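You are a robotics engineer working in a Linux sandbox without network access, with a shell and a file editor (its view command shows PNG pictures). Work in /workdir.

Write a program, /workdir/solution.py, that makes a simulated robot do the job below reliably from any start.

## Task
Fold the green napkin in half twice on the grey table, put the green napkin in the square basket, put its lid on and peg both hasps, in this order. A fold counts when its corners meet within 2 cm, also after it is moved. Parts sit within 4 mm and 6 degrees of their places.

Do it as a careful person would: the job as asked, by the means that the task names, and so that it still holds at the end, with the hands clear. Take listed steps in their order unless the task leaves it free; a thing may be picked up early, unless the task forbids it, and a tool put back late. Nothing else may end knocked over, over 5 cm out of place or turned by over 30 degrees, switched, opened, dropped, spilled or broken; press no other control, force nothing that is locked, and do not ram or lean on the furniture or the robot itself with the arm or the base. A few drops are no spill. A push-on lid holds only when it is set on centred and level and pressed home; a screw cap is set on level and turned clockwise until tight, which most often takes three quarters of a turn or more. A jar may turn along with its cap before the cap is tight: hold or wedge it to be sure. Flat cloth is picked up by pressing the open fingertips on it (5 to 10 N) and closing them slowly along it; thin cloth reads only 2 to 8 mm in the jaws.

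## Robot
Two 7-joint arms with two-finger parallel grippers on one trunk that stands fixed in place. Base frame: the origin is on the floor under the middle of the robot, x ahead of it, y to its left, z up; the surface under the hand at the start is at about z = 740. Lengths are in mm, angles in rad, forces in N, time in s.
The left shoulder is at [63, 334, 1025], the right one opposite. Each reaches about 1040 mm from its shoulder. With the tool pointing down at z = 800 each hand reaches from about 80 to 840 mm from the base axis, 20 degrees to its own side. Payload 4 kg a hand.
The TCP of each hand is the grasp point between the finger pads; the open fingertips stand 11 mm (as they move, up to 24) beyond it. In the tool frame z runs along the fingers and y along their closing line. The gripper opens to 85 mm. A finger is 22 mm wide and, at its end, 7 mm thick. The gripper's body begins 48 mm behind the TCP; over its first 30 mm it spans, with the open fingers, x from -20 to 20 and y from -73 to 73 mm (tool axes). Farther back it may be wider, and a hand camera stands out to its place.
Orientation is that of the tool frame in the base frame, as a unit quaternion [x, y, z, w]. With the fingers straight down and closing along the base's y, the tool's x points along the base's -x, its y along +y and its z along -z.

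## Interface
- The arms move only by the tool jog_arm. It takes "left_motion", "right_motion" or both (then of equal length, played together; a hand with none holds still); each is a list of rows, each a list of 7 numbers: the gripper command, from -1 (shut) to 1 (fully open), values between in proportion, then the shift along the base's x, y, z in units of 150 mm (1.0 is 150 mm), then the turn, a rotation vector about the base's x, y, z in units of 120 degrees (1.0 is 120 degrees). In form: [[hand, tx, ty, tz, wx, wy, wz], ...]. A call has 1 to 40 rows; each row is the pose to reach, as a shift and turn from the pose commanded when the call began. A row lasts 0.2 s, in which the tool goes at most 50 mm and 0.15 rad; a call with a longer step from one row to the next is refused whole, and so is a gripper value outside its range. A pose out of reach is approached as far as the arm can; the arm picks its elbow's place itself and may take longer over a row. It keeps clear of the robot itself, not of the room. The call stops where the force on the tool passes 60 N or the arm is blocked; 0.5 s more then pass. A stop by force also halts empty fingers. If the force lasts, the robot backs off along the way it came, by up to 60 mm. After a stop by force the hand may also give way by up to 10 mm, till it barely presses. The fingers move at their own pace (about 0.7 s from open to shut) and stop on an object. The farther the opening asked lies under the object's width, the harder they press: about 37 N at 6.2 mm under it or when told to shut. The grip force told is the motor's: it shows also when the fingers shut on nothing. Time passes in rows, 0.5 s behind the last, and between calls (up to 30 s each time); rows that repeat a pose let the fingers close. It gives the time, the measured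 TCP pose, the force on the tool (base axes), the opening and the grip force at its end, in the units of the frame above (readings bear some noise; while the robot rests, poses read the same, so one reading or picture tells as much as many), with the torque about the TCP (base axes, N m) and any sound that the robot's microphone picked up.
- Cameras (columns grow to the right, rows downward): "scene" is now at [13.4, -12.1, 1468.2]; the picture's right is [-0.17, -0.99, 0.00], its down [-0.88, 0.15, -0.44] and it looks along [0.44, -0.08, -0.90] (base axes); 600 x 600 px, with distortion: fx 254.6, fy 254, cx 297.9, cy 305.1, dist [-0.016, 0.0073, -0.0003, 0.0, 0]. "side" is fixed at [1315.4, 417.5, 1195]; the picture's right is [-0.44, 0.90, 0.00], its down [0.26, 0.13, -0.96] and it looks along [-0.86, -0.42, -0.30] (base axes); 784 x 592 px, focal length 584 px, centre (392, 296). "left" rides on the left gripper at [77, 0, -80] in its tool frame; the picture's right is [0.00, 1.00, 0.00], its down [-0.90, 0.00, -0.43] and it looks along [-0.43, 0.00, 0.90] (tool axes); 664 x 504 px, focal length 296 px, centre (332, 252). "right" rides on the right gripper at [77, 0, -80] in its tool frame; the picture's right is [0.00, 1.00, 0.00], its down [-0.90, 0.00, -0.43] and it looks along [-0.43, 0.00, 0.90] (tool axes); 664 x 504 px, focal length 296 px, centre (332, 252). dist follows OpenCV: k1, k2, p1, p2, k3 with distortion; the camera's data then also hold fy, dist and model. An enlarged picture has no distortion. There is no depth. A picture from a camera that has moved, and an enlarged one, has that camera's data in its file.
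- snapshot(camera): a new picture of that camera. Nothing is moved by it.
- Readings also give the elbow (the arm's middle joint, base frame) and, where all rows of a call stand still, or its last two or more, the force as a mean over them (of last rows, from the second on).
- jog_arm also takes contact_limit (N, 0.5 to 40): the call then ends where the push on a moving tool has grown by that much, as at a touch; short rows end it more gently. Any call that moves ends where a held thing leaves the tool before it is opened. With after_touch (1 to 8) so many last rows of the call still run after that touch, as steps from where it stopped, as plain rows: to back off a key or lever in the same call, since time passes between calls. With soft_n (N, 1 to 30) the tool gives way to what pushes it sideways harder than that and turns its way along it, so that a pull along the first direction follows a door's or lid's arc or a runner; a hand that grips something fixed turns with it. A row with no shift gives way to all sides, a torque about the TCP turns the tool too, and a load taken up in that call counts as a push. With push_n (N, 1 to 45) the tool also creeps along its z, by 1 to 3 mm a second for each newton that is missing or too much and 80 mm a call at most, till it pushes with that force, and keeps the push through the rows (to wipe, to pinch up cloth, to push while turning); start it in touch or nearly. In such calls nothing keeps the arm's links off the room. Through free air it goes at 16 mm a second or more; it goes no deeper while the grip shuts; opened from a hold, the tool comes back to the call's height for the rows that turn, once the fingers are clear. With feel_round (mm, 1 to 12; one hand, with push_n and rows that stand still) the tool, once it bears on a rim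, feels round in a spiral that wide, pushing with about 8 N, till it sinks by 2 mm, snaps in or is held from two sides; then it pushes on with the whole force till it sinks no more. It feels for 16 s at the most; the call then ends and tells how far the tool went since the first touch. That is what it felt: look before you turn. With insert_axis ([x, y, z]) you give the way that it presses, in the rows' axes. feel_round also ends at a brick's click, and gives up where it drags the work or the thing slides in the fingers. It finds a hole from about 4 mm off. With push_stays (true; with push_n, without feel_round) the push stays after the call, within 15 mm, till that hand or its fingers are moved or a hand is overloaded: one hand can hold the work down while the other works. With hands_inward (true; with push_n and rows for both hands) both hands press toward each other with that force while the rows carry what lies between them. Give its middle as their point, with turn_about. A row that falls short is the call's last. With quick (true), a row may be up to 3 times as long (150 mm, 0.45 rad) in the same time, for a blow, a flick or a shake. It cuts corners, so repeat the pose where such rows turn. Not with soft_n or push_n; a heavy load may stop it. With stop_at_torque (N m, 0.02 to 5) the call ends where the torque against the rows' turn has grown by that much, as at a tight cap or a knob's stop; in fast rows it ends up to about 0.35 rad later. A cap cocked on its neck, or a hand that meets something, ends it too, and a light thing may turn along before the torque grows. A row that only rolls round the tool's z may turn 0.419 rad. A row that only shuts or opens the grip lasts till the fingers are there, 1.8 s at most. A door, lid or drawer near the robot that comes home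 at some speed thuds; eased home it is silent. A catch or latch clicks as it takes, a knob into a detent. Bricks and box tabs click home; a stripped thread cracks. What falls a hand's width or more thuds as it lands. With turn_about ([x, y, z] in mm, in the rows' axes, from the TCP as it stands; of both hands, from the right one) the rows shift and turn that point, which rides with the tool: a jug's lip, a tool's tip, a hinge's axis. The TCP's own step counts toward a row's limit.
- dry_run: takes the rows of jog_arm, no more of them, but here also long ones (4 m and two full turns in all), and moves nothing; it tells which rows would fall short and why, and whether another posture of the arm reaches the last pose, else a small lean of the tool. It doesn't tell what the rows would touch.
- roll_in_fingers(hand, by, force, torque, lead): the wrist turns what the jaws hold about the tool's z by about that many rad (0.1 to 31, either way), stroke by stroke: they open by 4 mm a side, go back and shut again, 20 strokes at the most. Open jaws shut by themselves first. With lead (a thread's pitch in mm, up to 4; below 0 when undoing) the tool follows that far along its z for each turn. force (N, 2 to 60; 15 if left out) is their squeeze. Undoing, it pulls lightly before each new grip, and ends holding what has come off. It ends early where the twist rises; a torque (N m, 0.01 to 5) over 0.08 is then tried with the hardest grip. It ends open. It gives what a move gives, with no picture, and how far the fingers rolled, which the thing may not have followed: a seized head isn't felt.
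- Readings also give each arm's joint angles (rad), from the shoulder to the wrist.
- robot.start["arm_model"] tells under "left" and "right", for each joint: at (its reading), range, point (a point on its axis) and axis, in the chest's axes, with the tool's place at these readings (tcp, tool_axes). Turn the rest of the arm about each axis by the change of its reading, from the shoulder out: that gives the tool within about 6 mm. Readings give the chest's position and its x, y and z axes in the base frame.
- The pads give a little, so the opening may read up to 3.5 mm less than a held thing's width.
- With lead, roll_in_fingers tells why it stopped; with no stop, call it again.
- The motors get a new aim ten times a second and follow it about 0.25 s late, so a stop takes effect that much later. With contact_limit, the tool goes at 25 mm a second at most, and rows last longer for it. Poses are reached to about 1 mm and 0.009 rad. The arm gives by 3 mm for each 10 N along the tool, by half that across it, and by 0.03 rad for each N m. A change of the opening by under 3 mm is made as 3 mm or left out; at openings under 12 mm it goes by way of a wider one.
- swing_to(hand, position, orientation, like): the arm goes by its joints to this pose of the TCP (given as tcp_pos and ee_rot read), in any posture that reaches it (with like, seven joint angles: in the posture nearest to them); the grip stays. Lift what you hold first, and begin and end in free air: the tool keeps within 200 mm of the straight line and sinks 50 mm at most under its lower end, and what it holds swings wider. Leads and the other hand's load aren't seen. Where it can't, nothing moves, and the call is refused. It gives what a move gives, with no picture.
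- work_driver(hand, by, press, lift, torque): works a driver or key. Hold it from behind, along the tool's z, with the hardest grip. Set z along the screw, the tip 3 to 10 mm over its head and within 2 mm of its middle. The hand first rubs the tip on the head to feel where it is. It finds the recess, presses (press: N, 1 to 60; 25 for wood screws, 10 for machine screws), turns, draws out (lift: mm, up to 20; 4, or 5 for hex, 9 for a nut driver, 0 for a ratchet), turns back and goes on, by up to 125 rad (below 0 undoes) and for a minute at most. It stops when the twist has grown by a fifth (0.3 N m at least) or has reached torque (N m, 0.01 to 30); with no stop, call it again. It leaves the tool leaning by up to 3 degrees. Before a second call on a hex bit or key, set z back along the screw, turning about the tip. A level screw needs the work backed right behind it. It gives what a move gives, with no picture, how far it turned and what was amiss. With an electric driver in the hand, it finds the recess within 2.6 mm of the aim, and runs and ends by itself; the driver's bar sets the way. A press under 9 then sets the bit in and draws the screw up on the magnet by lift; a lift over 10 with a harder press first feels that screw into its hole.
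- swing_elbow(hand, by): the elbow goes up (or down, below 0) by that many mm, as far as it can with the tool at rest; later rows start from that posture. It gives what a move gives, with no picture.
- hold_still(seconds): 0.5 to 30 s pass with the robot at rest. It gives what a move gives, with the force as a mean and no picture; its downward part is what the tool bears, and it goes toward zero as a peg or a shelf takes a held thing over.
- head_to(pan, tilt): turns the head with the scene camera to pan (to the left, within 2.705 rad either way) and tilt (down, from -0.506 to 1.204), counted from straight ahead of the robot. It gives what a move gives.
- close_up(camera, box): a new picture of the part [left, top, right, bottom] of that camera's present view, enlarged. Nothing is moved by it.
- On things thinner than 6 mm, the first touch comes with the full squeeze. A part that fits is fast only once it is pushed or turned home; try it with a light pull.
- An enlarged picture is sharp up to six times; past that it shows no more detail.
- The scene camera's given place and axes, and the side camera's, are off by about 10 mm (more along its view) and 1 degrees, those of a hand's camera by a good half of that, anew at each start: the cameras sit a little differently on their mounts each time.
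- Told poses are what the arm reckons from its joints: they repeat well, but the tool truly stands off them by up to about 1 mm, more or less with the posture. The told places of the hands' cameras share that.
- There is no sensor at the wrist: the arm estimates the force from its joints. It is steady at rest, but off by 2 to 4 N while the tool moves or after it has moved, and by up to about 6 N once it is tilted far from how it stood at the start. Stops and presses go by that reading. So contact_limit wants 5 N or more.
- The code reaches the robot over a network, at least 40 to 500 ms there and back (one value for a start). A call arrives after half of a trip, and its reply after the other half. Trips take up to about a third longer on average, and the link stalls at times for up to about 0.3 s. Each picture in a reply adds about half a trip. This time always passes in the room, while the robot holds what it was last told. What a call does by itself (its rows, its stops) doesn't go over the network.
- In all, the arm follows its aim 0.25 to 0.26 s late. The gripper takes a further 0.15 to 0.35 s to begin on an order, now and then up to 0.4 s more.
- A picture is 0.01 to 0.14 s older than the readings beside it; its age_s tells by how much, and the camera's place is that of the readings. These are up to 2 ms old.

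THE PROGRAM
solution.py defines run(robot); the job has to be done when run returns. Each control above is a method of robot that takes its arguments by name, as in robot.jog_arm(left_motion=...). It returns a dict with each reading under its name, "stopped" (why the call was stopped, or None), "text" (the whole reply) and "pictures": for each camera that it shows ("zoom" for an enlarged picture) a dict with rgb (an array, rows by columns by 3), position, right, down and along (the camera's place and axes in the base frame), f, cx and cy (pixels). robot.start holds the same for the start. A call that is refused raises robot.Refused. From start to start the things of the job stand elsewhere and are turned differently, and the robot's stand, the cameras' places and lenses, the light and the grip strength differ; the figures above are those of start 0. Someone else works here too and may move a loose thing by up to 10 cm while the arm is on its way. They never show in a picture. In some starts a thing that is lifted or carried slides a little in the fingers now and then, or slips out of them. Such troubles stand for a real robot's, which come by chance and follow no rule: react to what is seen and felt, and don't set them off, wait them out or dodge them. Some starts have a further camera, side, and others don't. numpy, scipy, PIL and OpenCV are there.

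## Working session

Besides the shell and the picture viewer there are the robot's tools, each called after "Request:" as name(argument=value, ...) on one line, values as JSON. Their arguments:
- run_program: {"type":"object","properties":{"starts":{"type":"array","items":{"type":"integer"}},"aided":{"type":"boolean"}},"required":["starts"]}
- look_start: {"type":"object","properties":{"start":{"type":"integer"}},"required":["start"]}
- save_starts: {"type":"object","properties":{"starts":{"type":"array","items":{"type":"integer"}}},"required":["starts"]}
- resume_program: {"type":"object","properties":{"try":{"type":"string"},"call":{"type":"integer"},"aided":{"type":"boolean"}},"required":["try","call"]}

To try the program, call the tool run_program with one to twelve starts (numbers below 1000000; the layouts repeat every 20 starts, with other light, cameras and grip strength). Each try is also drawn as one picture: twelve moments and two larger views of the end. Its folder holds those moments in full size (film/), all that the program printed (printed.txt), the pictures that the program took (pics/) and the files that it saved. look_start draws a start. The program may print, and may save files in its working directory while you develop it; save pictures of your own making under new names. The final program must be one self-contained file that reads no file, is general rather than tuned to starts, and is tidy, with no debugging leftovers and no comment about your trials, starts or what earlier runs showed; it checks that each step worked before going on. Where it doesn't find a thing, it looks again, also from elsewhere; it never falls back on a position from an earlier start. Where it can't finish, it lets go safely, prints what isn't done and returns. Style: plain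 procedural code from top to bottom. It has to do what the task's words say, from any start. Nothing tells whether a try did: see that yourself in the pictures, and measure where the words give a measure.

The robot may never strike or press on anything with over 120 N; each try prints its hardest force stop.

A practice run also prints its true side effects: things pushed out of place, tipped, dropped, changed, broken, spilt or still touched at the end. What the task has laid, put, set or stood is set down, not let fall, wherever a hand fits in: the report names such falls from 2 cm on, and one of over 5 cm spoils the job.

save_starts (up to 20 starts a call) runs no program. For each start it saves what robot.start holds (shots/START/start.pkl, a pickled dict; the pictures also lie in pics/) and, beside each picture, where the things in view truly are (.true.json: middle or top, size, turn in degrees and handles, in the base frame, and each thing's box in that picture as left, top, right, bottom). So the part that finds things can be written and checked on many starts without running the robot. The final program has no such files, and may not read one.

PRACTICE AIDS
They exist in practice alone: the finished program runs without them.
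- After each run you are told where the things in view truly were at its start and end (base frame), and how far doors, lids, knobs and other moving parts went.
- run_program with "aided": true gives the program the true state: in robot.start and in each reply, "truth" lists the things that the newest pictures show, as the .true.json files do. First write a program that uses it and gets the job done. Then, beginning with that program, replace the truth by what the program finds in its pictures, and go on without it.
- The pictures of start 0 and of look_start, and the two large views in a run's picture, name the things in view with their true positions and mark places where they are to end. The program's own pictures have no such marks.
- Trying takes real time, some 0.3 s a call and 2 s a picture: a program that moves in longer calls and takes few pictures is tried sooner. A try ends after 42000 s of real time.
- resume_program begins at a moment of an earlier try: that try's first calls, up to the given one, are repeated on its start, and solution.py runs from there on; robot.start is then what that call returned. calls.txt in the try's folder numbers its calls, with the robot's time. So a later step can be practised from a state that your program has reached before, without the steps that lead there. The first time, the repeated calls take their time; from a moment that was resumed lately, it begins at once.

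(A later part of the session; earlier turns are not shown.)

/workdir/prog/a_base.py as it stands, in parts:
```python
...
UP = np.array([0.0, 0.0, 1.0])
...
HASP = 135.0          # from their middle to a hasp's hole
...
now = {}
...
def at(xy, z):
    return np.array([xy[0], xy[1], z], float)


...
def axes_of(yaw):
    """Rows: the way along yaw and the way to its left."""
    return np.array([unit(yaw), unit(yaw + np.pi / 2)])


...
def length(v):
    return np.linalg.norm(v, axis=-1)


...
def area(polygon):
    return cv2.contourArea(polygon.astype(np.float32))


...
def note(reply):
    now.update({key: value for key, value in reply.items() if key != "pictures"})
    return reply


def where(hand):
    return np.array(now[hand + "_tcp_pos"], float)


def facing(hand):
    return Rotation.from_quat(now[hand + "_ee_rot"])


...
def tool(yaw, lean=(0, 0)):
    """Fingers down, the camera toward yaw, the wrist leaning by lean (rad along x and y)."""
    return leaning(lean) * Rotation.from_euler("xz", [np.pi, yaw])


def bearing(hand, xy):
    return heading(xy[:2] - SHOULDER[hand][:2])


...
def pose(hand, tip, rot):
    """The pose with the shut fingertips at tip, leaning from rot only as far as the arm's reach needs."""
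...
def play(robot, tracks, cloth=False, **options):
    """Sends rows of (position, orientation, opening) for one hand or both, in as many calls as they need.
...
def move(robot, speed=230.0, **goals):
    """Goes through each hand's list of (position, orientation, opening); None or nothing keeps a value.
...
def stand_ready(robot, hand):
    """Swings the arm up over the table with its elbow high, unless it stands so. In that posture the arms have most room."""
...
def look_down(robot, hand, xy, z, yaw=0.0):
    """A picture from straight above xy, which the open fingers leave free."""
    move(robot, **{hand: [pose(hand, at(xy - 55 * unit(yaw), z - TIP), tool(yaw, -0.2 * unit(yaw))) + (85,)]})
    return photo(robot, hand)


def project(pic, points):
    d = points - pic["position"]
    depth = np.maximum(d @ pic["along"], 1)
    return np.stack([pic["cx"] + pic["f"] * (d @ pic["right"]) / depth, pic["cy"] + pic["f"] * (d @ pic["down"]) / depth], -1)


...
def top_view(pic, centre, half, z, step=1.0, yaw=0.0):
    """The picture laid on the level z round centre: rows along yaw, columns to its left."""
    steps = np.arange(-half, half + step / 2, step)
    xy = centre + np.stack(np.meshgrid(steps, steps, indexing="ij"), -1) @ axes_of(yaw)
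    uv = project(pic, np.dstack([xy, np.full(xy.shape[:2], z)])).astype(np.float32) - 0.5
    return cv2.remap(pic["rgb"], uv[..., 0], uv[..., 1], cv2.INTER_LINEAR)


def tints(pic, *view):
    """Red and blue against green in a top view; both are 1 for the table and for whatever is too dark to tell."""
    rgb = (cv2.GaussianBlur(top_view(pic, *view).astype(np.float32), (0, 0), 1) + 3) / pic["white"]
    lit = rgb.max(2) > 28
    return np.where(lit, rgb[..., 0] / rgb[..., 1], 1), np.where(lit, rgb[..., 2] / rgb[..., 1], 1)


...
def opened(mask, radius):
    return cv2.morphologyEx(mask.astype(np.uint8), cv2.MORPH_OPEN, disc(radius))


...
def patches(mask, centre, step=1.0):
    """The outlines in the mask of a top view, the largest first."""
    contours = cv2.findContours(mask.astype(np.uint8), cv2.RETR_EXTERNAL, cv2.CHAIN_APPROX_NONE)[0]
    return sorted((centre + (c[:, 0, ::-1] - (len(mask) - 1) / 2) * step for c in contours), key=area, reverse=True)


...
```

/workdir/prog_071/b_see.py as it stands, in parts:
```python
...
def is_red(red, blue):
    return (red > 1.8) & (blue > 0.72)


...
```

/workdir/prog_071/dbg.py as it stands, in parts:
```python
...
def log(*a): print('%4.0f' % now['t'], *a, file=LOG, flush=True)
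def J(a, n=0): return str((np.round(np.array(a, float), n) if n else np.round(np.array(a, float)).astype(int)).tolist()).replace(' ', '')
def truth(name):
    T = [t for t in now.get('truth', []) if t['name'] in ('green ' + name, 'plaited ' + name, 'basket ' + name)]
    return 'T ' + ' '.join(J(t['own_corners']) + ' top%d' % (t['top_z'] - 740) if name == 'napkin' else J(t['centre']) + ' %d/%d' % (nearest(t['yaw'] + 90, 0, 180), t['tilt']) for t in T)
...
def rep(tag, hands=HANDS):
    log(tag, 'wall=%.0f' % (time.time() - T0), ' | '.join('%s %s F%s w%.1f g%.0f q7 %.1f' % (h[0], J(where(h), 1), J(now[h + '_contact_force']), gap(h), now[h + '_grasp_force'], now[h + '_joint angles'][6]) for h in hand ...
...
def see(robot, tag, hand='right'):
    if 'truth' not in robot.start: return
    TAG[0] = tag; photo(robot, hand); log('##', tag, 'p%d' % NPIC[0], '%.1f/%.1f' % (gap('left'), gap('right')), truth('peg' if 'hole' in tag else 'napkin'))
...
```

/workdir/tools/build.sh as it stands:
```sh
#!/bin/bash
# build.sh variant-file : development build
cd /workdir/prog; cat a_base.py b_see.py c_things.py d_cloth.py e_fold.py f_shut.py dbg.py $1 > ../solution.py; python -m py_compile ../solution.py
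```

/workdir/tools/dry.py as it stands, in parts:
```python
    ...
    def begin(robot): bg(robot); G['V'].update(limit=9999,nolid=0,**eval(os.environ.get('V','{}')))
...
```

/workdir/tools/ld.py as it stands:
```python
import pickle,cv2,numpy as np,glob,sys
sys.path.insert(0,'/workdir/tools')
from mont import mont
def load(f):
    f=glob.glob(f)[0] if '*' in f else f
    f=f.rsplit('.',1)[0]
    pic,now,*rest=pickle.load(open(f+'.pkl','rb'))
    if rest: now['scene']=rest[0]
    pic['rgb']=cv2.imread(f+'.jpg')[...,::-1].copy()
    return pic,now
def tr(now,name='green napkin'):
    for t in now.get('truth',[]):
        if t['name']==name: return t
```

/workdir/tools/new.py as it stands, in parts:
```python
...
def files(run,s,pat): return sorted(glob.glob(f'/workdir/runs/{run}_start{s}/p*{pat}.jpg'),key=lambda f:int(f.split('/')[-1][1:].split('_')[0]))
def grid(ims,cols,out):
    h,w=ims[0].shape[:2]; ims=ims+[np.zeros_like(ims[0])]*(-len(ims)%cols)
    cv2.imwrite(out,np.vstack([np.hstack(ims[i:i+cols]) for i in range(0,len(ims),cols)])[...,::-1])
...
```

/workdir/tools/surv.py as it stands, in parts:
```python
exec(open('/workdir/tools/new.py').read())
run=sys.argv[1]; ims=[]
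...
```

View /workdir/v/a.jpg

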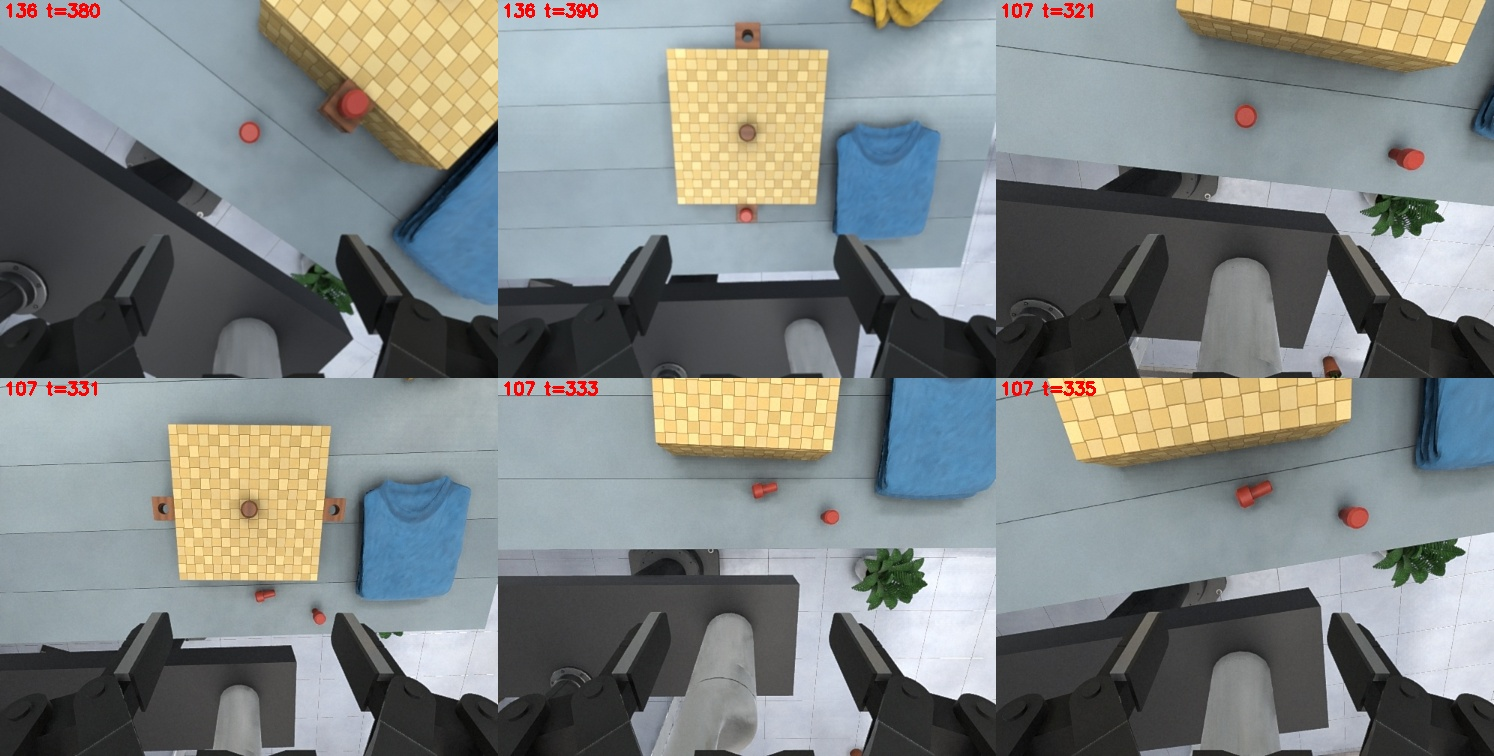

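```bash
cd /workdir; cat > prog/x_12.py <<'E'

def variant(k):
    return dict(limit=500)

def run(robot):
    note(robot.start); begin(robot)
    pegs = [np.array(t['centre'][:2], float) for t in now['truth'] if 'peg' in t['name']]
    log('start', J(pegs))
    stand_ready(robot, 'right')
    rng = np.random.default_rng(int(abs(where('left').sum() * 10)))
    for i in range(12):
        if not pegs: break
        spot = pegs[i % len(pegs)]
        look_down(robot, 'right', spot, 930, bearing('right', spot))
        T = [t for t in now['truth'] if 'peg' in t['name'] and length(np.array(t['centre'][:2]) - spot) < 15 and t['tilt'] < 20]
        if not T:
            log('GONE', truth('peg')); pegs.pop(i % len(pegs)); continue
        spot = pegs[i % len(pegs)] = np.array(T[0]['centre'][:2], float)
        head = at(spot + rng.normal(0, 0.7, 2), 772)
        rot = pose('right', head, tool(bearing('right', spot) + rng.uniform(-.2, .2)))[1]
        offset = np.array([0, 0, -15])
        move(robot, right=[pose("right", at(head, 850), rot) + (45,), (head + rot.apply(offset) + 32 * UP, rot)])
        move(robot, contact_limit=6, right=[(head + rot.apply(offset),)])
        see(robot, 'beforehole')
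        slow = (i // 2) % 3 == 2
        if slow:
            play(robot, {'right': [(where('right'), facing('right'), w) for w in (40, 36, 32, 28, 25, 22, 19, 16, 13)]})
        move(robot, right=[(None, None, 0)])
        rep('peg slow=%d' % slow, ['right'])
        see(robot, 'afterhole')
        move(robot, right=[(None, None, 45), (where("right") + 70 * UP,)])
E
tools/build.sh x_12.py
```

```text
(no output)
```

Request:
run_program(starts=[44,49,113,107,118,136,119,111,116,102,114,103], aided=true)

```text
start 44: the program ran to its end; ended at 120 s after 95 calls; force stops 0; side effects: none; picture: runs/074_start44/film.png
truly, at the start (base frame, mm): green napkin middle [530.0, -9.0, 758.0], its own corners [[501.0, 0.0, 741.0], [434.0, -81.0, 741.0], [612.0, -126.0, 741.0], [640.0, 124.0, 741.0]], 37% lying open; grey table top [635.0, -90.0, 740.0], turned -90.0 degrees; square basket top [572.0, -274.0, 745.0], turned -7.0 degrees; plaited basket middle [572.0, -274.0, 770.0], turned -7.0 degrees; plaited lid middle [464.0, 422.0, 759.0], turned -149.0 degrees; basket peg middle [333.0, -222.0, 760.0], turned -105.0 degrees; basket peg middle [326.0, -348.0, 760.0], turned -72.0 degrees; folded blue t-shirt middle [481.0, -555.0, 771.0], turned -89.0 degrees; folded blue t-shirt middle [480.0, -563.0, 750.0], turned -91.0 degrees; small yellow t-shirt middle [843.0, -581.0, 772.0], its own corners (two of the hem, then the upper outer ends) [[764.0, -586.0, 741.0], [836.0, -577.0, 741.0], [892.0, -679.0, 741.0], [788.0, -504.0, 741.0]], the middle of its top edge [927.0, -603.0, 745.0], 20% lying open
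truly, at the end (base frame, mm): green napkin middle [530.0, -9.0, 758.0], its own corners [[501.0, 0.0, 741.0], [434.0, -81.0, 741.0], [612.0, -126.0, 741.0], [640.0, 124.0, 741.0]], 37% lying open; grey table top [635.0, -90.0, 740.0], turned -90.0 degrees; square basket top [572.0, -274.0, 745.0], turned -7.0 degrees; plaited basket middle [572.0, -274.0, 770.0], turned -7.0 degrees; plaited lid middle [464.0, 422.0, 759.0], turned -149.0 degrees; basket peg middle [341.0, -321.0, 750.0], turned -130.0 degrees; basket peg middle [326.0, -346.0, 760.0], turned -71.0 degrees; folded blue t-shirt middle [481.0, -555.0, 771.0], turned -89.0 degrees; folded blue t-shirt middle [480.0, -563.0, 750.0], turned -91.0 degrees

start 49: the program ran to its end; ended at 142 s after 95 calls; force stops 0; side effects: none; picture: runs/074_start49/film.png
truly, at the start (base frame, mm): green napkin middle [568.0, 9.0, 759.0], its own corners [[525.0, 31.0, 741.0], [459.0, -59.0, 749.0], [600.0, -146.0, 741.0], [663.0, 107.0, 741.0]], 34% lying open; grey table top [635.0, -90.0, 740.0], turned -90.0 degrees; square basket top [577.0, -287.0, 745.0], turned -87.0 degrees; plaited basket middle [577.0, -287.0, 770.0], turned -87.0 degrees; plaited lid middle [487.0, 410.0, 759.0], turned -106.0 degrees; basket peg middle [343.0, -225.0, 760.0], turned -59.0 degrees; basket peg middle [358.0, -392.0, 760.0], turned -69.0 degrees; folded blue t-shirt middle [481.0, -555.0, 771.0], turned -89.0 degrees; folded blue t-shirt middle [480.0, -563.0, 750.0], turned -91.0 degrees
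truly, at the end (base frame, mm): green napkin middle [568.0, 9.0, 759.0], its own corners [[525.0, 31.0, 741.0], [459.0, -59.0, 749.0], [600.0, -146.0, 741.0], [663.0, 107.0, 741.0]], 34% lying open; grey table top [635.0, -90.0, 740.0], turned -90.0 degrees; square basket top [577.0, -287.0, 745.0], turned -87.0 degrees; plaited basket middle [577.0, -287.0, 770.0], turned -87.0 degrees; plaited lid middle [487.0, 410.0, 759.0], turned -106.0 degrees; basket peg middle [356.0, -121.0, 750.0], turned -19.0 degrees; basket peg middle [358.0, -395.0, 760.0], turned -69.0 degrees; folded blue t-shirt middle [481.0, -555.0, 771.0], turned -89.0 degrees; folded blue t-shirt middle [480.0, -563.0, 750.0], turned -91.0 degrees

start 113: the program ran to its end; ended at 142 s after 101 calls; force stops 0; side effects: none; picture: runs/074_start113/film.png
truly, at the start (base frame, mm): green napkin middle [541.0, 16.0, 758.0], its own corners [[506.0, 38.0, 741.0], [433.0, -15.0, 741.0], [618.0, -83.0, 741.0], [617.0, 119.0, 741.0]], 34% lying open; grey table top [635.0, -90.0, 740.0], turned -90.0 degrees; square basket top [584.0, -287.0, 745.0], turned -97.0 degrees; plaited basket middle [584.0, -287.0, 770.0], turned -97.0 degrees; plaited lid middle [496.0, 360.0, 759.0], turned -18.0 degrees; basket peg middle [350.0, -252.0, 760.0], turned -83.0 degrees; basket peg middle [339.0, -385.0, 760.0], turned -94.0 degrees; folded blue t-shirt middle [481.0, -555.0, 771.0], turned -89.0 degrees; folded blue t-shirt middle [480.0, -563.0, 750.0], turned -91.0 degrees
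truly, at the end (base frame, mm): green napkin middle [541.0, 16.0, 758.0], its own corners [[506.0, 38.0, 741.0], [433.0, -15.0, 741.0], [618.0, -83.0, 741.0], [617.0, 119.0, 741.0]], 34% lying open; grey table top [635.0, -90.0, 740.0], turned -90.0 degrees; square basket top [584.0, -287.0, 745.0], turned -97.0 degrees; plaited basket middle [584.0, -287.0, 770.0], turned -97.0 degrees; plaited lid middle [496.0, 360.0, 759.0], turned -18.0 degrees; basket peg middle [349.0, -251.0, 760.0], turned -83.0 degrees; basket peg middle [339.0, -387.0, 760.0], turned -95.0 degrees; folded blue t-shirt middle [481.0, -555.0, 771.0], turned -89.0 degrees; folded blue t-shirt middle [480.0, -563.0, 750.0], turned -91.0 degrees

start 107: the program ran to its end; ended at 127 s after 101 calls; force stops 0; side effects: none; picture: runs/074_start107/film.png
truly, at the start (base frame, mm): green napkin middle [480.0, -50.0, 759.0], its own corners [[446.0, -35.0, 742.0], [374.0, -96.0, 741.0], [546.0, -135.0, 741.0], [570.0, 68.0, 741.0]], 36% lying open; grey table top [585.0, -190.0, 740.0], turned -90.0 degrees; square basket top [498.0, -365.0, 745.0], turned 178.0 degrees; plaited basket middle [498.0, -365.0, 770.0], turned 178.0 degrees; plaited lid middle [437.0, 277.0, 759.0], turned 145.0 degrees; basket peg middle [310.0, -307.0, 760.0], turned -127.0 degrees; basket peg middle [286.0, -498.0, 760.0], turned -88.0 degrees; folded blue t-shirt middle [431.0, -655.0, 771.0], turned -89.0 degrees; folded blue t-shirt middle [430.0, -663.0, 750.0], turned -91.0 degrees
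truly, at the end (base frame, mm): green napkin middle [480.0, -50.0, 759.0], its own corners [[446.0, -35.0, 742.0], [374.0, -96.0, 741.0], [546.0, -135.0, 741.0], [570.0, 68.0, 741.0]], 36% lying open; grey table top [585.0, -190.0, 740.0], turned -90.0 degrees; square basket top [498.0, -365.0, 745.0], turned 178.0 degrees; plaited basket middle [498.0, -365.0, 770.0], turned 178.0 degrees; plaited lid middle [437.0, 277.0, 759.0], turned 145.0 degrees; basket peg middle [311.0, -312.0, 760.0], turned -127.0 degrees; basket peg middle [286.0, -498.0, 760.0], turned -87.0 degrees; folded blue t-shirt middle [431.0, -655.0, 771.0], turned -89.0 degrees; folded blue t-shirt middle [430.0, -663.0, 750.0], turned -91.0 degrees

start 118: the program ran to its end; ended at 121 s after 101 calls; force stops 0; side effects: none; picture: runs/074_start118/film.png
truly, at the start (base frame, mm): green napkin middle [563.0, 142.0, 763.0], its own corners [[527.0, 160.0, 741.0], [457.0, 89.0, 741.0], [626.0, 39.0, 741.0], [640.0, 231.0, 741.0]], 29% lying open; grey table top [635.0, -40.0, 740.0], turned -90.0 degrees; square basket top [570.0, -264.0, 745.0], turned -91.0 degrees; plaited basket middle [570.0, -264.0, 770.0], turned -91.0 degrees; plaited lid middle [495.0, 421.0, 759.0], turned -18.0 degrees; basket peg middle [352.0, -168.0, 760.0], turned -112.0 degrees; basket peg middle [322.0, -309.0, 760.0], turned -111.0 degrees; folded blue t-shirt middle [481.0, -505.0, 771.0], turned -89.0 degrees; folded blue t-shirt middle [480.0, -513.0, 750.0], turned -91.0 degrees
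truly, at the end (base frame, mm): green napkin middle [563.0, 142.0, 763.0], its own corners [[527.0, 160.0, 741.0], [457.0, 89.0, 741.0], [626.0, 39.0, 741.0], [640.0, 231.0, 741.0]], 29% lying open; grey table top [635.0, -40.0, 740.0], turned -90.0 degrees; square basket top [570.0, -264.0, 745.0], turned -91.0 degrees; plaited basket middle [570.0, -264.0, 770.0], turned -91.0 degrees; plaited lid middle [495.0, 421.0, 759.0], turned -18.0 degrees; basket peg middle [353.0, -169.0, 760.0], turned -113.0 degrees; basket peg middle [323.0, -313.0, 760.0], turned -112.0 degrees; folded blue t-shirt middle [481.0, -505.0, 771.0], turned -89.0 degrees; folded blue t-shirt middle [480.0, -513.0, 750.0], turned -91.0 degrees

start 136: the program ran to its end; ended at 126 s after 95 calls; force stops 0; side effects: none; picture: runs/074_start136/film.png
truly, at the start (base frame, mm): green napkin middle [529.0, 102.0, 762.0], its own corners [[494.0, 115.0, 741.0], [430.0, 27.0, 762.0], [590.0, -33.0, 741.0], [565.0, 187.0, 741.0]], 31% lying open; grey table top [585.0, 10.0, 740.0], turned -90.0 degrees; square basket top [528.0, -202.0, 745.0], turned -92.0 degrees; plaited basket middle [528.0, -202.0, 770.0], turned -92.0 degrees; plaited lid middle [434.0, 456.0, 759.0], turned 57.0 degrees; basket peg middle [319.0, -142.0, 760.0], turned -115.0 degrees; basket peg middle [279.0, -260.0, 760.0], turned -89.0 degrees; folded blue t-shirt middle [431.0, -455.0, 771.0], turned -89.0 degrees; folded blue t-shirt middle [430.0, -463.0, 750.0], turned -91.0 degrees
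truly, at the end (base frame, mm): green napkin middle [529.0, 102.0, 762.0], its own corners [[494.0, 115.0, 741.0], [430.0, 27.0, 762.0], [590.0, -33.0, 741.0], [565.0, 187.0, 741.0]], 31% lying open; grey table top [585.0, 10.0, 740.0], turned -90.0 degrees; square basket top [528.0, -202.0, 745.0], turned -92.0 degrees; plaited basket middle [528.0, -202.0, 770.0], turned -92.0 degrees; plaited lid middle [434.0, 456.0, 759.0], turned 57.0 degrees; basket peg middle [321.0, -144.0, 760.0], turned -115.0 degrees; basket peg middle [293.0, -188.0, 750.0], turned -67.0 degrees; folded blue t-shirt middle [431.0, -455.0, 771.0], turned -89.0 degrees; folded blue t-shirt middle [430.0, -463.0, 750.0], turned -91.0 degrees

start 119: the program ran to its end; ended at 137 s after 101 calls; force stops 0; side effects: none; picture: runs/074_start119/film.png
truly, at the start (base frame, mm): green napkin middle [567.0, -49.0, 757.0], its own corners [[529.0, -41.0, 741.0], [466.0, -95.0, 741.0], [631.0, -156.0, 741.0], [656.0, 64.0, 741.0]], 35% lying open; grey table top [635.0, -240.0, 740.0], turned -90.0 degrees; square basket top [564.0, -446.0, 745.0], turned -98.0 degrees; plaited basket middle [564.0, -446.0, 770.0], turned -98.0 degrees; plaited lid middle [487.0, 236.0, 759.0], turned -71.0 degrees; basket peg middle [319.0, -372.0, 760.0], turned -88.0 degrees; basket peg middle [364.0, -504.0, 760.0], turned -86.0 degrees; folded blue t-shirt middle [481.0, -705.0, 771.0], turned -89.0 degrees; folded blue t-shirt middle [480.0, -713.0, 750.0], turned -91.0 degrees
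truly, at the end (base frame, mm): green napkin middle [567.0, -49.0, 757.0], its own corners [[529.0, -41.0, 741.0], [466.0, -95.0, 741.0], [631.0, -156.0, 741.0], [656.0, 64.0, 741.0]], 35% lying open; grey table top [635.0, -240.0, 740.0], turned -90.0 degrees; square basket top [553.0, -368.0, 745.0], turned -98.0 degrees; plaited basket middle [553.0, -368.0, 770.0], turned -98.0 degrees; plaited lid middle [487.0, 236.0, 759.0], turned -71.0 degrees; basket peg middle [319.0, -372.0, 760.0], turned -88.0 degrees; basket peg middle [364.0, -504.0, 760.0], turned -86.0 degrees; folded blue t-shirt middle [481.0, -705.0, 771.0], turned -89.0 degrees; folded blue t-shirt middle [480.0, -713.0, 750.0], turned -91.0 degrees

start 111: the program ran to its end; ended at 132 s after 101 calls; force stops 0; side effects: none; picture: runs/074_start111/film.png
truly, at the start (base frame, mm): green napkin middle [510.0, 70.0, 760.0], its own corners [[474.0, 86.0, 741.0], [401.0, 12.0, 741.0], [566.0, -30.0, 746.0], [576.0, 137.0, 741.0]], 26% lying open; grey table top [585.0, -90.0, 740.0], turned -90.0 degrees; square basket top [527.0, -251.0, 745.0], turned 111.0 degrees; plaited basket middle [527.0, -251.0, 770.0], turned 111.0 degrees; plaited lid middle [437.0, 362.0, 759.0], turned 10.0 degrees; basket peg middle [292.0, -243.0, 760.0], turned -120.0 degrees; basket peg middle [286.0, -364.0, 760.0], turned -77.0 degrees; folded blue t-shirt middle [431.0, -555.0, 771.0], turned -89.0 degrees; folded blue t-shirt middle [430.0, -563.0, 750.0], turned -91.0 degrees
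truly, at the end (base frame, mm): green napkin middle [510.0, 70.0, 760.0], its own corners [[474.0, 86.0, 741.0], [401.0, 12.0, 741.0], [566.0, -30.0, 746.0], [576.0, 137.0, 741.0]], 26% lying open; grey table top [585.0, -90.0, 740.0], turned -90.0 degrees; square basket top [527.0, -251.0, 745.0], turned 111.0 degrees; plaited basket middle [527.0, -251.0, 770.0], turned 111.0 degrees; plaited lid middle [437.0, 362.0, 759.0], turned 10.0 degrees; basket peg middle [292.0, -244.0, 760.0], turned -120.0 degrees; basket peg middle [285.0, -365.0, 760.0], turned -77.0 degrees; folded blue t-shirt middle [431.0, -555.0, 771.0], turned -89.0 degrees; folded blue t-shirt middle [430.0, -563.0, 750.0], turned -91.0 degrees

start 116: the program ran to its end; ended at 146 s after 101 calls; force stops 0; side effects: none; picture: runs/074_start116/film.png
truly, at the start (base frame, mm): green napkin middle [529.0, 102.0, 762.0], its own corners [[494.0, 115.0, 741.0], [430.0, 27.0, 762.0], [590.0, -33.0, 741.0], [565.0, 187.0, 741.0]], 31% lying open; grey table top [585.0, 10.0, 740.0], turned -90.0 degrees; square basket top [528.0, -202.0, 745.0], turned -92.0 degrees; plaited basket middle [528.0, -202.0, 770.0], turned -92.0 degrees; plaited lid middle [434.0, 456.0, 759.0], turned 57.0 degrees; basket peg middle [319.0, -142.0, 760.0], turned -115.0 degrees; basket peg middle [279.0, -260.0, 760.0], turned -89.0 degrees; folded blue t-shirt middle [431.0, -455.0, 771.0], turned -89.0 degrees; folded blue t-shirt middle [430.0, -463.0, 750.0], turned -91.0 degrees
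truly, at the end (base frame, mm): green napkin middle [529.0, 102.0, 762.0], its own corners [[494.0, 115.0, 741.0], [430.0, 27.0, 762.0], [590.0, -33.0, 741.0], [565.0, 187.0, 741.0]], 31% lying open; grey table top [585.0, 10.0, 740.0], turned -90.0 degrees; square basket top [615.0, -222.0, 745.0], turned -93.0 degrees; plaited basket middle [615.0, -222.0, 770.0], turned -93.0 degrees; plaited lid middle [434.0, 456.0, 759.0], turned 57.0 degrees; basket peg middle [322.0, -146.0, 760.0], turned -113.0 degrees; basket peg middle [279.0, -260.0, 760.0], turned -88.0 degrees; folded blue t-shirt middle [431.0, -455.0, 771.0], turned -89.0 degrees; folded blue t-shirt middle [430.0, -463.0, 750.0], turned -91.0 degrees

start 102: the program ran to its end; ended at 123 s after 101 calls; force stops 0; side effects: none; picture: runs/074_start102/film.png
truly, at the start (base frame, mm): green napkin middle [503.0, -96.0, 760.0], its own corners [[466.0, -87.0, 741.0], [404.0, -176.0, 768.0], [572.0, -212.0, 741.0], [565.0, -17.0, 741.0]], 30% lying open; grey table top [585.0, -190.0, 740.0], turned -90.0 degrees; square basket top [474.0, -359.0, 745.0], turned 178.0 degrees; plaited basket middle [474.0, -359.0, 770.0], turned 178.0 degrees; plaited lid middle [437.0, 256.0, 759.0], turned -118.0 degrees; basket peg middle [293.0, -307.0, 760.0], turned -96.0 degrees; basket peg middle [299.0, -487.0, 760.0], turned -54.0 degrees; folded blue t-shirt middle [431.0, -655.0, 771.0], turned -89.0 degrees; folded blue t-shirt middle [430.0, -663.0, 750.0], turned -91.0 degrees
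truly, at the end (base frame, mm): green napkin middle [503.0, -96.0, 760.0], its own corners [[466.0, -87.0, 741.0], [404.0, -176.0, 768.0], [572.0, -212.0, 741.0], [565.0, -17.0, 741.0]], 30% lying open; grey table top [585.0, -190.0, 740.0], turned -90.0 degrees; square basket top [474.0, -359.0, 745.0], turned 178.0 degrees; plaited basket middle [474.0, -359.0, 770.0], turned 178.0 degrees; plaited lid middle [437.0, 256.0, 759.0], turned -118.0 degrees; basket peg middle [293.0, -310.0, 760.0], turned -97.0 degrees; basket peg middle [300.0, -486.0, 760.0], turned -54.0 degrees; folded blue t-shirt middle [431.0, -655.0, 771.0], turned -89.0 degrees; folded blue t-shirt middle [430.0, -663.0, 750.0], turned -91.0 degrees

start 114: the program ran to its end; ended at 124 s after 101 calls; force stops 0; side effects: none; picture: runs/074_start114/film.png
truly, at the start (base frame, mm): green napkin middle [475.0, -41.0, 760.0], its own corners [[439.0, -23.0, 741.0], [367.0, -67.0, 742.0], [517.0, -159.0, 741.0], [560.0, 28.0, 741.0]], 31% lying open; grey table top [635.0, -140.0, 740.0], turned -90.0 degrees; square basket top [574.0, -292.0, 745.0], turned 11.0 degrees; plaited basket middle [574.0, -292.0, 770.0], turned 11.0 degrees; plaited lid middle [465.0, 329.0, 759.0], turned 13.0 degrees; basket peg middle [361.0, -279.0, 760.0], turned -98.0 degrees; basket peg middle [326.0, -399.0, 760.0], turned -118.0 degrees; folded blue t-shirt middle [481.0, -605.0, 771.0], turned -89.0 degrees; folded blue t-shirt middle [480.0, -613.0, 750.0], turned -91.0 degrees; small yellow t-shirt middle [843.0, -631.0, 772.0], its own corners (two of the hem, then the upper outer ends) [[764.0, -636.0, 741.0], [836.0, -627.0, 741.0], [892.0, -729.0, 741.0],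 [788.0, -554.0, 741.0]], the middle of its top edge [927.0, -653.0, 745.0], 20% lying open
truly, at the end (base frame, mm): green napkin middle [475.0, -41.0, 760.0], its own corners [[439.0, -23.0, 741.0], [367.0, -67.0, 742.0], [517.0, -159.0, 741.0], [560.0, 28.0, 741.0]], 31% lying open; grey table top [635.0, -140.0, 740.0], turned -90.0 degrees; square basket top [574.0, -292.0, 745.0], turned 11.0 degrees; plaited basket middle [574.0, -292.0, 770.0], turned 11.0 degrees; plaited lid middle [465.0, 329.0, 759.0], turned 13.0 degrees; basket peg middle [361.0, -280.0, 760.0], turned -99.0 degrees; basket peg middle [326.0, -401.0, 760.0], turned -118.0 degrees; folded blue t-shirt middle [481.0, -605.0, 771.0], turned -89.0 degrees; folded blue t-shirt middle [480.0, -613.0, 750.0], turned -91.0 degrees

start 103: the program ran to its end; ended at 142 s after 101 calls; force stops 0; side effects: none; picture: runs/074_start103/film.png
truly, at the start (base frame, mm): green napkin middle [521.0, 63.0, 760.0], its own corners [[479.0, 77.0, 741.0], [425.0, 8.0, 741.0], [584.0, -25.0, 741.0], [581.0, 173.0, 741.0]], 32% lying open; grey table top [585.0, -90.0, 740.0], turned -90.0 degrees; square basket top [500.0, -277.0, 745.0], turned -84.0 degrees; plaited basket middle [500.0, -277.0, 770.0], turned -84.0 degrees; plaited lid middle [429.0, 355.0, 759.0], turned -77.0 degrees; basket peg middle [278.0, -239.0, 760.0], turned -99.0 degrees; basket peg middle [301.0, -356.0, 760.0], turned -96.0 degrees; folded blue t-shirt middle [431.0, -555.0, 771.0], turned -89.0 degrees; folded blue t-shirt middle [430.0, -563.0, 750.0], turned -91.0 degrees
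truly, at the end (base frame, mm): green napkin middle [521.0, 63.0, 760.0], its own corners [[479.0, 77.0, 741.0], [425.0, 8.0, 741.0], [584.0, -25.0, 741.0], [581.0, 173.0, 741.0]], 32% lying open; grey table top [585.0, -90.0, 740.0], turned -90.0 degrees; square basket top [500.0, -277.0, 745.0], turned -84.0 degrees; plaited basket middle [500.0, -277.0, 770.0], turned -84.0 degrees; plaited lid middle [429.0, 355.0, 759.0], turned -77.0 degrees; basket peg middle [277.0, -238.0, 760.0], turned -99.0 degrees; basket peg middle [301.0, -356.0, 760.0], turned -97.0 degrees; folded blue t-shirt middle [431.0, -555.0, 771.0], turned -89.0 degrees; folded blue t-shirt middle [430.0, -563.0, 750.0], turned -91.0 degrees
```

```bash
cd /workdir; for s in 44 49 136; do echo == $s; grep -B4 -A3 -E "w0\.0|GONE" runs/074_start$s/log.txt | cut -c1-170 | head -24; done; grep -h "peg slow" runs/074_*/log.txt | awk '{print $3, $8}' | sed -E 's/w2[0-9.]+/ok/' | sort | uniq -c
```

```text
== 44
   0 layout 44 {'limit': 500}
   0 start [[333,-222],[326,-348]]
   0 SWING right [0.6,0.6,1.0,1.5,-0.5,1.3,-2.7]
  14 ## beforehole p2 85.2/45.2 T [341,-321,750] -40/79 [326,-348,760] 18/0
  16 peg slow=0 wall=45 r [333.6,-220.3,787.3] F[1,-2,-1] w0.0 g16 q7 -0.3
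  16 ## afterhole p3 85.2/0.0 T [341,-321,750] -40/79 [326,-348,760] 18/0
  23 ## beforehole p5 85.2/45.2 T [341,-321,750] -40/79 [326,-348,760] 18/0
  25 peg slow=0 wall=71 r [325.3,-346.9,788.1] F[1,-3,2] w22.8 g20 q7 -0.1
  25 ## afterhole p6 85.2/22.8 T [341,-321,750] -40/79 [326,-347,760] 18/0
  29 GONE T [341,-321,750] -40/79 [326,-347,760] 18/0
  34 ## beforehole p9 85.2/44.8 T [341,-321,750] -40/79 [326,-347,760] 18/0
  36 peg slow=0 wall=107 r [325.5,-346.3,787.6] F[1,0,-2] w22.8 g20 q7 -0.0
  36 ## afterhole p10 85.2/22.8 T [341,-321,750] -40/79 [326,-347,760] 18/0
== 49
   0 layout 49 {'limit': 500}
   0 start [[343,-225],[358,-392]]
   0 SWING right [2.1,-0.7,1.3,1.6,0.7,1.7,2.4]
  15 ## beforehole p2 85.2/45.2 T [356,-121,750] 71/79 [358,-392,760] 21/0
  17 peg slow=0 wall=53 r [342.2,-224.9,787.6] F[1,1,1] w0.0 g22 q7 -0.2
  17 ## afterhole p3 85.2/0.0 T [356,-121,750] 71/79 [358,-392,760] 21/0
  26 ## beforehole p5 85.2/44.9 T [356,-121,750] 71/79 [358,-392,760] 21/0
  28 peg slow=0 wall=88 r [356.8,-393.1,787.1] F[1,0,0] w22.8 g27 q7 0.2
  28 ## afterhole p6 85.2/22.8 T [356,-121,750] 71/79 [358,-394,761] 21/1
  32 GONE T [356,-121,750] 71/79 [358,-394,760] 21/0
  39 ## beforehole p9 85.2/44.9 T [356,-121,750] 71/79 [358,-394,760] 21/0
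  42 peg slow=0 wall=136 r [357.7,-393.5,787.4] F[1,0,0] w22.8 g27 q7 0.1
  42 ## afterhole p10 85.2/22.8 T [356,-121,750] 71/79 [358,-394,760] 21/0
== 136
  15 ## beforehole p2 85.0/45.1 T [319,-142,760] -25/0 [279,-260,760] 1/0
  17 peg slow=0 wall=46 r [318.0,-142.7,787.3] F[0,1,3] w22.4 g28 q7 -0.3
  17 ## afterhole p3 85.0/22.4 T [320,-142,760] -24/0 [279,-260,760] 1/0
  24 ## beforehole p5 85.0/45.1 T [320,-142,760] -24/0 [293,-188,750] 23/79
  27 peg slow=0 wall=79 r [281.1,-259.2,786.5] F[0,1,1] w0.0 g22 q7 -0.3
  27 ## afterhole p6 85.0/0.0 T [320,-142,760] -24/0 [293,-188,750] 23/79
  34 ## beforehole p8 85.0/44.8 T [320,-142,760] -24/0 [293,-188,750] 23/79
  37 peg slow=0 wall=115 r [320.6,-142.5,787.2] F[0,-1,1] w22.8 g29 q7 -0.2
  37 ## afterhole p9 85.0/22.8 T [320,-143,760] -24/0 [293,-188,750] 23/79
  41 GONE T [320,-143,760] -24/0 [293,-188,750] 23/79
  47 ## beforehole p12 85.0/45.1 T [320,-143,760] -24/0 [293,-188,750] 23/79
  51 peg slow=1 wall=161 r [319.1,-142.8,787.5] F[0,0,1] w22.4 g28 q7 -0.3
  51 ## afterhole p13 85.0/22.4 T [320,-143,760] -24/1 [293,-188,750] 23/79
     90 slow=0 ok
      3 slow=0 w0.0
     48 slow=1 ok
```

```bash
cd /workdir; for d in runs/07[123]_start*; do python - $d <<'E'
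import sys,re
d=sys.argv[1]; prev=None; out=[]; last=''
for l in open(d+'/log.txt'):
    m=re.search(r'^ *(\d+) LOCATE basket.* T \[(-?\d+),(-?\d+)',l)
    if m:
        p=(int(m[2]),int(m[3]))
        if prev and abs(p[0]-prev[0])+abs(p[1]-prev[1])>20: out.append('t%s..%s %s->%s after %s'%(pt,m[1],prev,p,last))
        prev=p; pt=m[1]
    elif re.search('HAULED|SCOOP|FOLD1|touch|CAL|SLID',l): last=l.split()[1]
if out: print(d,out)
E
done; sed -n '/DONE putting the lid/,$p' runs/073_start106/log.txt | cut -c1-200 | head -30
```

```text
 315 DONE putting the lid on t=315
 316 LOCATE lid 804.0 [505.0,-318.1] 7.1 side 237.6 seen 0.97 T [506,-317,811] 7/0
 316 EMPTY [[371.1,-334.9],[639.0,-301.3]] heads [[314.3,-429.7],[327.5,-306.1]] T [306,-303,760] -25/0 [287,-444,760] 1/0
 318 PEGS [[286,-444],[305,-304]] T [306,-303,760] -25/0 [287,-444,760] 1/0
 320 PEG [304.8,-303.7,772.0] shank [0,0] cam [327,-304,1004] T [306,-303,760] -25/0 [287,-444,760] 1/0
 326 peg wall=2115 r [306.6,-303.7,787.0] F[-2,1,-1] w22.5 g35 q7 -0.7
 328 ## overhole p46 85.2/22.5 T [371,-335,834] -34/1 [287,-444,760] 1/0
 330 stopped stopped in row 1 (right hand): the force on the tool changed by as much as was asked; the commanded pose now lies on the
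 330 touch 12.3 wall=2137 r [372.7,-335.0,844.1] F[-2,1,0] w22.5 g36 q7 -0.5
 350 stopped stopped in row 1 (right hand): the force on the tool changed by as much as was asked; the commanded pose now lies on the
 350 felt -1.3 wall=2332 r [373.6,-336.2,830.5] F[-2,0,1] w22.5 g36 q7 -0.5
 353 LOCATE lid 804.0 [504.5,-315.8] 9.0 side 237.8 seen 0.99 T [505,-315,811] 9/0
 353 EMPTY [[637.8,-294.7]] heads [[370.8,-336.4],[313.8,-429.6]] T [372,-336,801] -32/0 [287,-444,760] 1/0
 355 PEGS [[287,-444]] T [372,-336,801] -32/0 [287,-444,760] 1/0
 356 PEG [286.4,-443.7,772.0] shank [0,0] cam [303,-455,1006] T [372,-336,801] -32/0 [287,-444,760] 1/0
 361 peg wall=2369 r [288.1,-444.6,787.2] F[-3,-1,2] w22.8 g36 q7 -0.6
 365 ## overhole p50 85.2/22.8 T [372,-336,801] -32/0 [639,-295,833] 27/0
 367 stopped stopped in row 1 (right hand): the force on the tool changed by as much as was asked; the commanded pose now lies on the
 367 touch -1.3 wall=2398 r [640.5,-294.8,830.3] F[-2,-2,2] w22.8 g35 q7 -0.4
 371 LOCATE lid 804.0 [504.2,-315.5] 9.1 side 237.5 seen 1.00 T [505,-315,811] 9/0
 371 EMPTY [[637.5,-294.1]] heads [[371.0,-336.1]] T [372,-336,801] -32/0 [639,-295,801] 30/0
 395 FAILED a peg is not in sight
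```

```bash
cd /workdir; python - <<'E'
exec(open('tools/new.py').read())
ims=[]
for f in files('073',106,''):
    p,st=load(f)
    if 368<st['t']<373:
        c=np.array([t for t in st['truth'] if t['name']=='plaited lid'][0]['centre'][:2],float)
        print(f,st['t'],c,p['white'])
        im=top_view(p,c,200,816,0.5)
        red,blue=tints(p,c,200,816,0.5)
        m=is_red(red,blue)
        print([round(area(q)) for q in patches(opened(m,4),c,0.5)], [round(area(q)) for q in patches(m,c,0.5)][:5])
        ims+= [np.ascontiguousarray(im[::-1,::-1]), np.dstack([m[::-1,::-1]*255]*3).astype(np.uint8)]
        for t in st['truth']:
            if 'peg' in t['name']:
                i,j=((np.array(t['centre'][:2])-c+200)*2).astype(int); print(t['centre'],red[i-16:i+17:4,j].round(2),blue[i-16:i+17:4,j].round(2),im[i,j])
grid(ims[:2],2,'v/a.jpg')
E
```

```text
/workdir/runs/073_start106/p51_right_look_down.jpg 370.6 [ 505. -315.] [0.91534392 1.         1.03351955]
[412, 106] [489, 186, 0, 0, 0]
[372.0, -336.0, 801.0] [1.96 2.   2.04 2.07 2.   1.92 1.97 2.31 2.44] [0.89 0.89 0.92 0.93 0.9  0.88 0.89 0.87 0.85] [217 117 109]
[639.0, -295.0, 801.0] [2.47 1.7  1.69 1.69 1.68 1.71 1.7  1.69 1.69] [0.83 0.88 0.91 0.9  0.9  0.91 0.91 0.91 0.87] [254 164 153]
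/workdir/runs/073_start106/p52_right_look_down.jpg 372.6 [ 505. -315.] [0.91534392 1.         1.03351955]
[480] [481]
[372.0, -336.0, 801.0] [2.24 2.12 2.2  2.2  2.17 2.19 2.17 2.15 2.25] [0.86 0.91 0.93 0.91 0.92 0.9  0.87 0.89 0.88] [206 102  97]
[639.0, -295.0, 801.0] [1. 1. 1. 1. 1. 1. 1. 1. 1.] [1. 1. 1. 1. 1. 1. 1. 1. 1.] [0 0 0]
```

View /workdir/v/a.jpg

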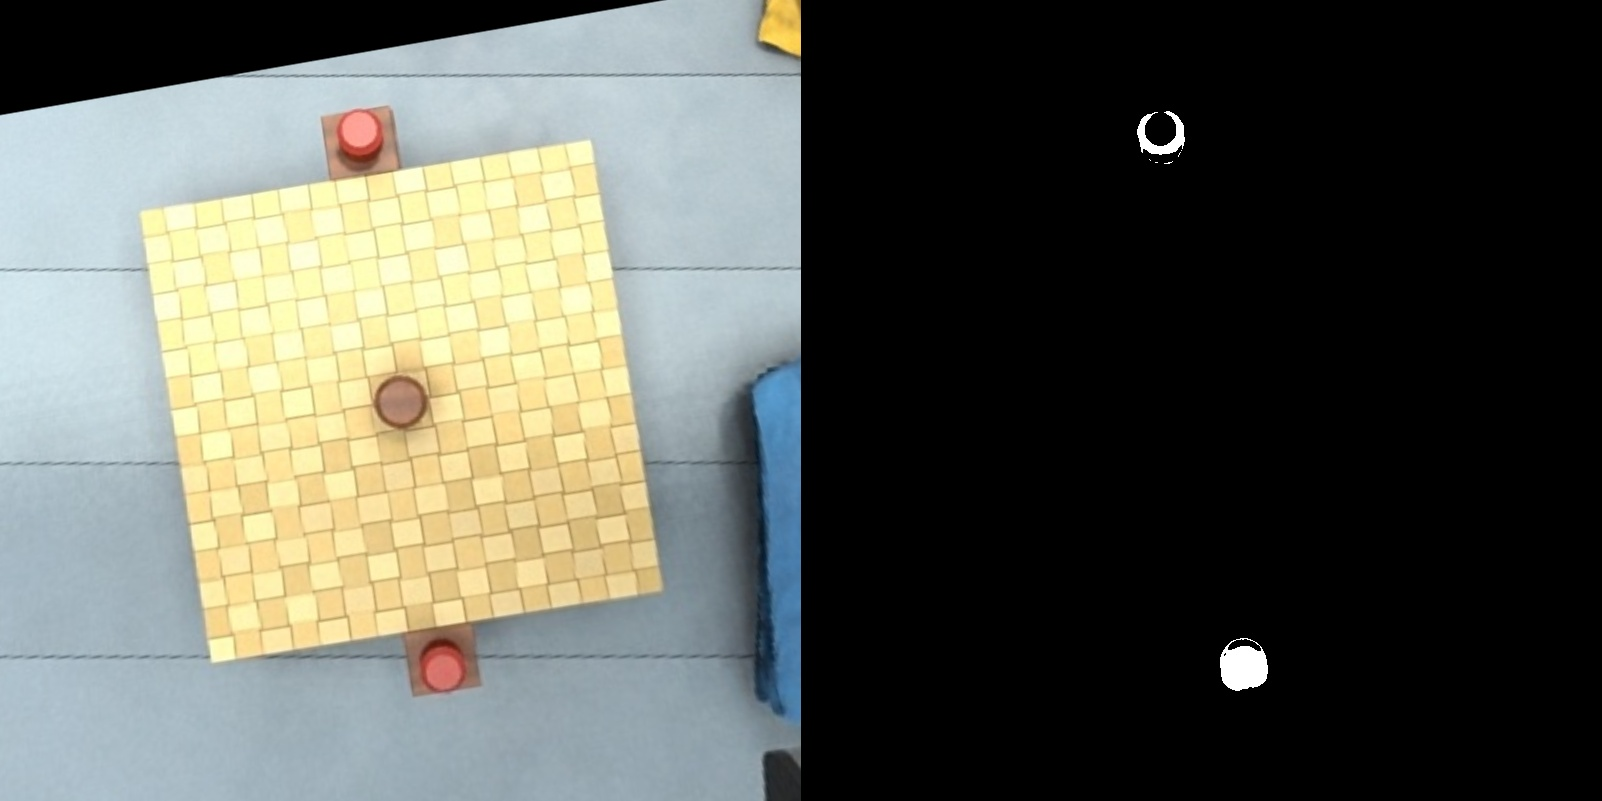

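```bash
cd /workdir; cat > tools/hue.py <<'E'
exec(open('/workdir/tools/new.py').read())
import matplotlib if False else None
E
cat > tools/hue.py <<'E'
exec(open('/workdir/tools/new.py').read())
import re
S={'peg':[],'hasp':[],'knob':[]}
for f in sorted(glob.glob('/workdir/runs/0[67][1-5]_start*/p*_look_down.jpg')):
    p,st=load(f)
    if 'white' not in p or p['white'] is None: continue
    def samp(xy,z):
        uv=project(p,at(xy,z)[None])[0]
        if not (10<uv[0]<654 and 10<uv[1]<290): return None
        r,b=tints(p,np.array(xy[:2],float),2,z,1.0); return np.median(r),np.median(b)
    for t in st.get('truth',[]):
        if t['name']=='basket peg' and t['tilt']<10:
            s=samp(t['centre'],t['centre'][2]+20)
            if s: S['peg'].append((*s,f))
        if t['name']=='plaited lid' and t['tilt']<5:
            c=np.array(t['centre'][:2],float); z=752 if t['centre'][2]<780 else 804
            s=samp(c,z+24)
            if s: S['knob'].append((*s,f))
            a=axes_of(np.radians(t['yaw']+90))
            for k in (1,-1):
                s=samp(c+(k*(HASP+11),13)@a,z)
                if s: S['hasp'].append((*s,f))
im=np.full((700,1200,3),255,np.uint8)
for k,col in (('peg',(255,0,0)),('hasp',(0,120,0)),('knob',(0,0,255))):
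    print(k,len(S[k]))
    for r,b,f in S[k]: cv2.circle(im,(int((r-.8)*400),int((1.2-b)*1000)),2,col,-1)
for r in np.arange(1,3.8,.2): cv2.putText(im,'%.1f'%r,(int((r-.8)*400)-10,690),0,.45,(0,0,0),1)
for b in np.arange(.6,1.2,.1): cv2.putText(im,'%.1f'%b,(0,int((1.2-b)*1000)),0,.45,(0,0,0),1)
cv2.line(im,(80,200),(int(2.2*400),int((1.2-1+2*.25)*1000)),(0,0,0),1)
cv2.imwrite('/workdir/v/a.jpg',im[...,::-1])
E
python tools/hue.py
```

```text
peg 704
hasp 840
knob 488
```

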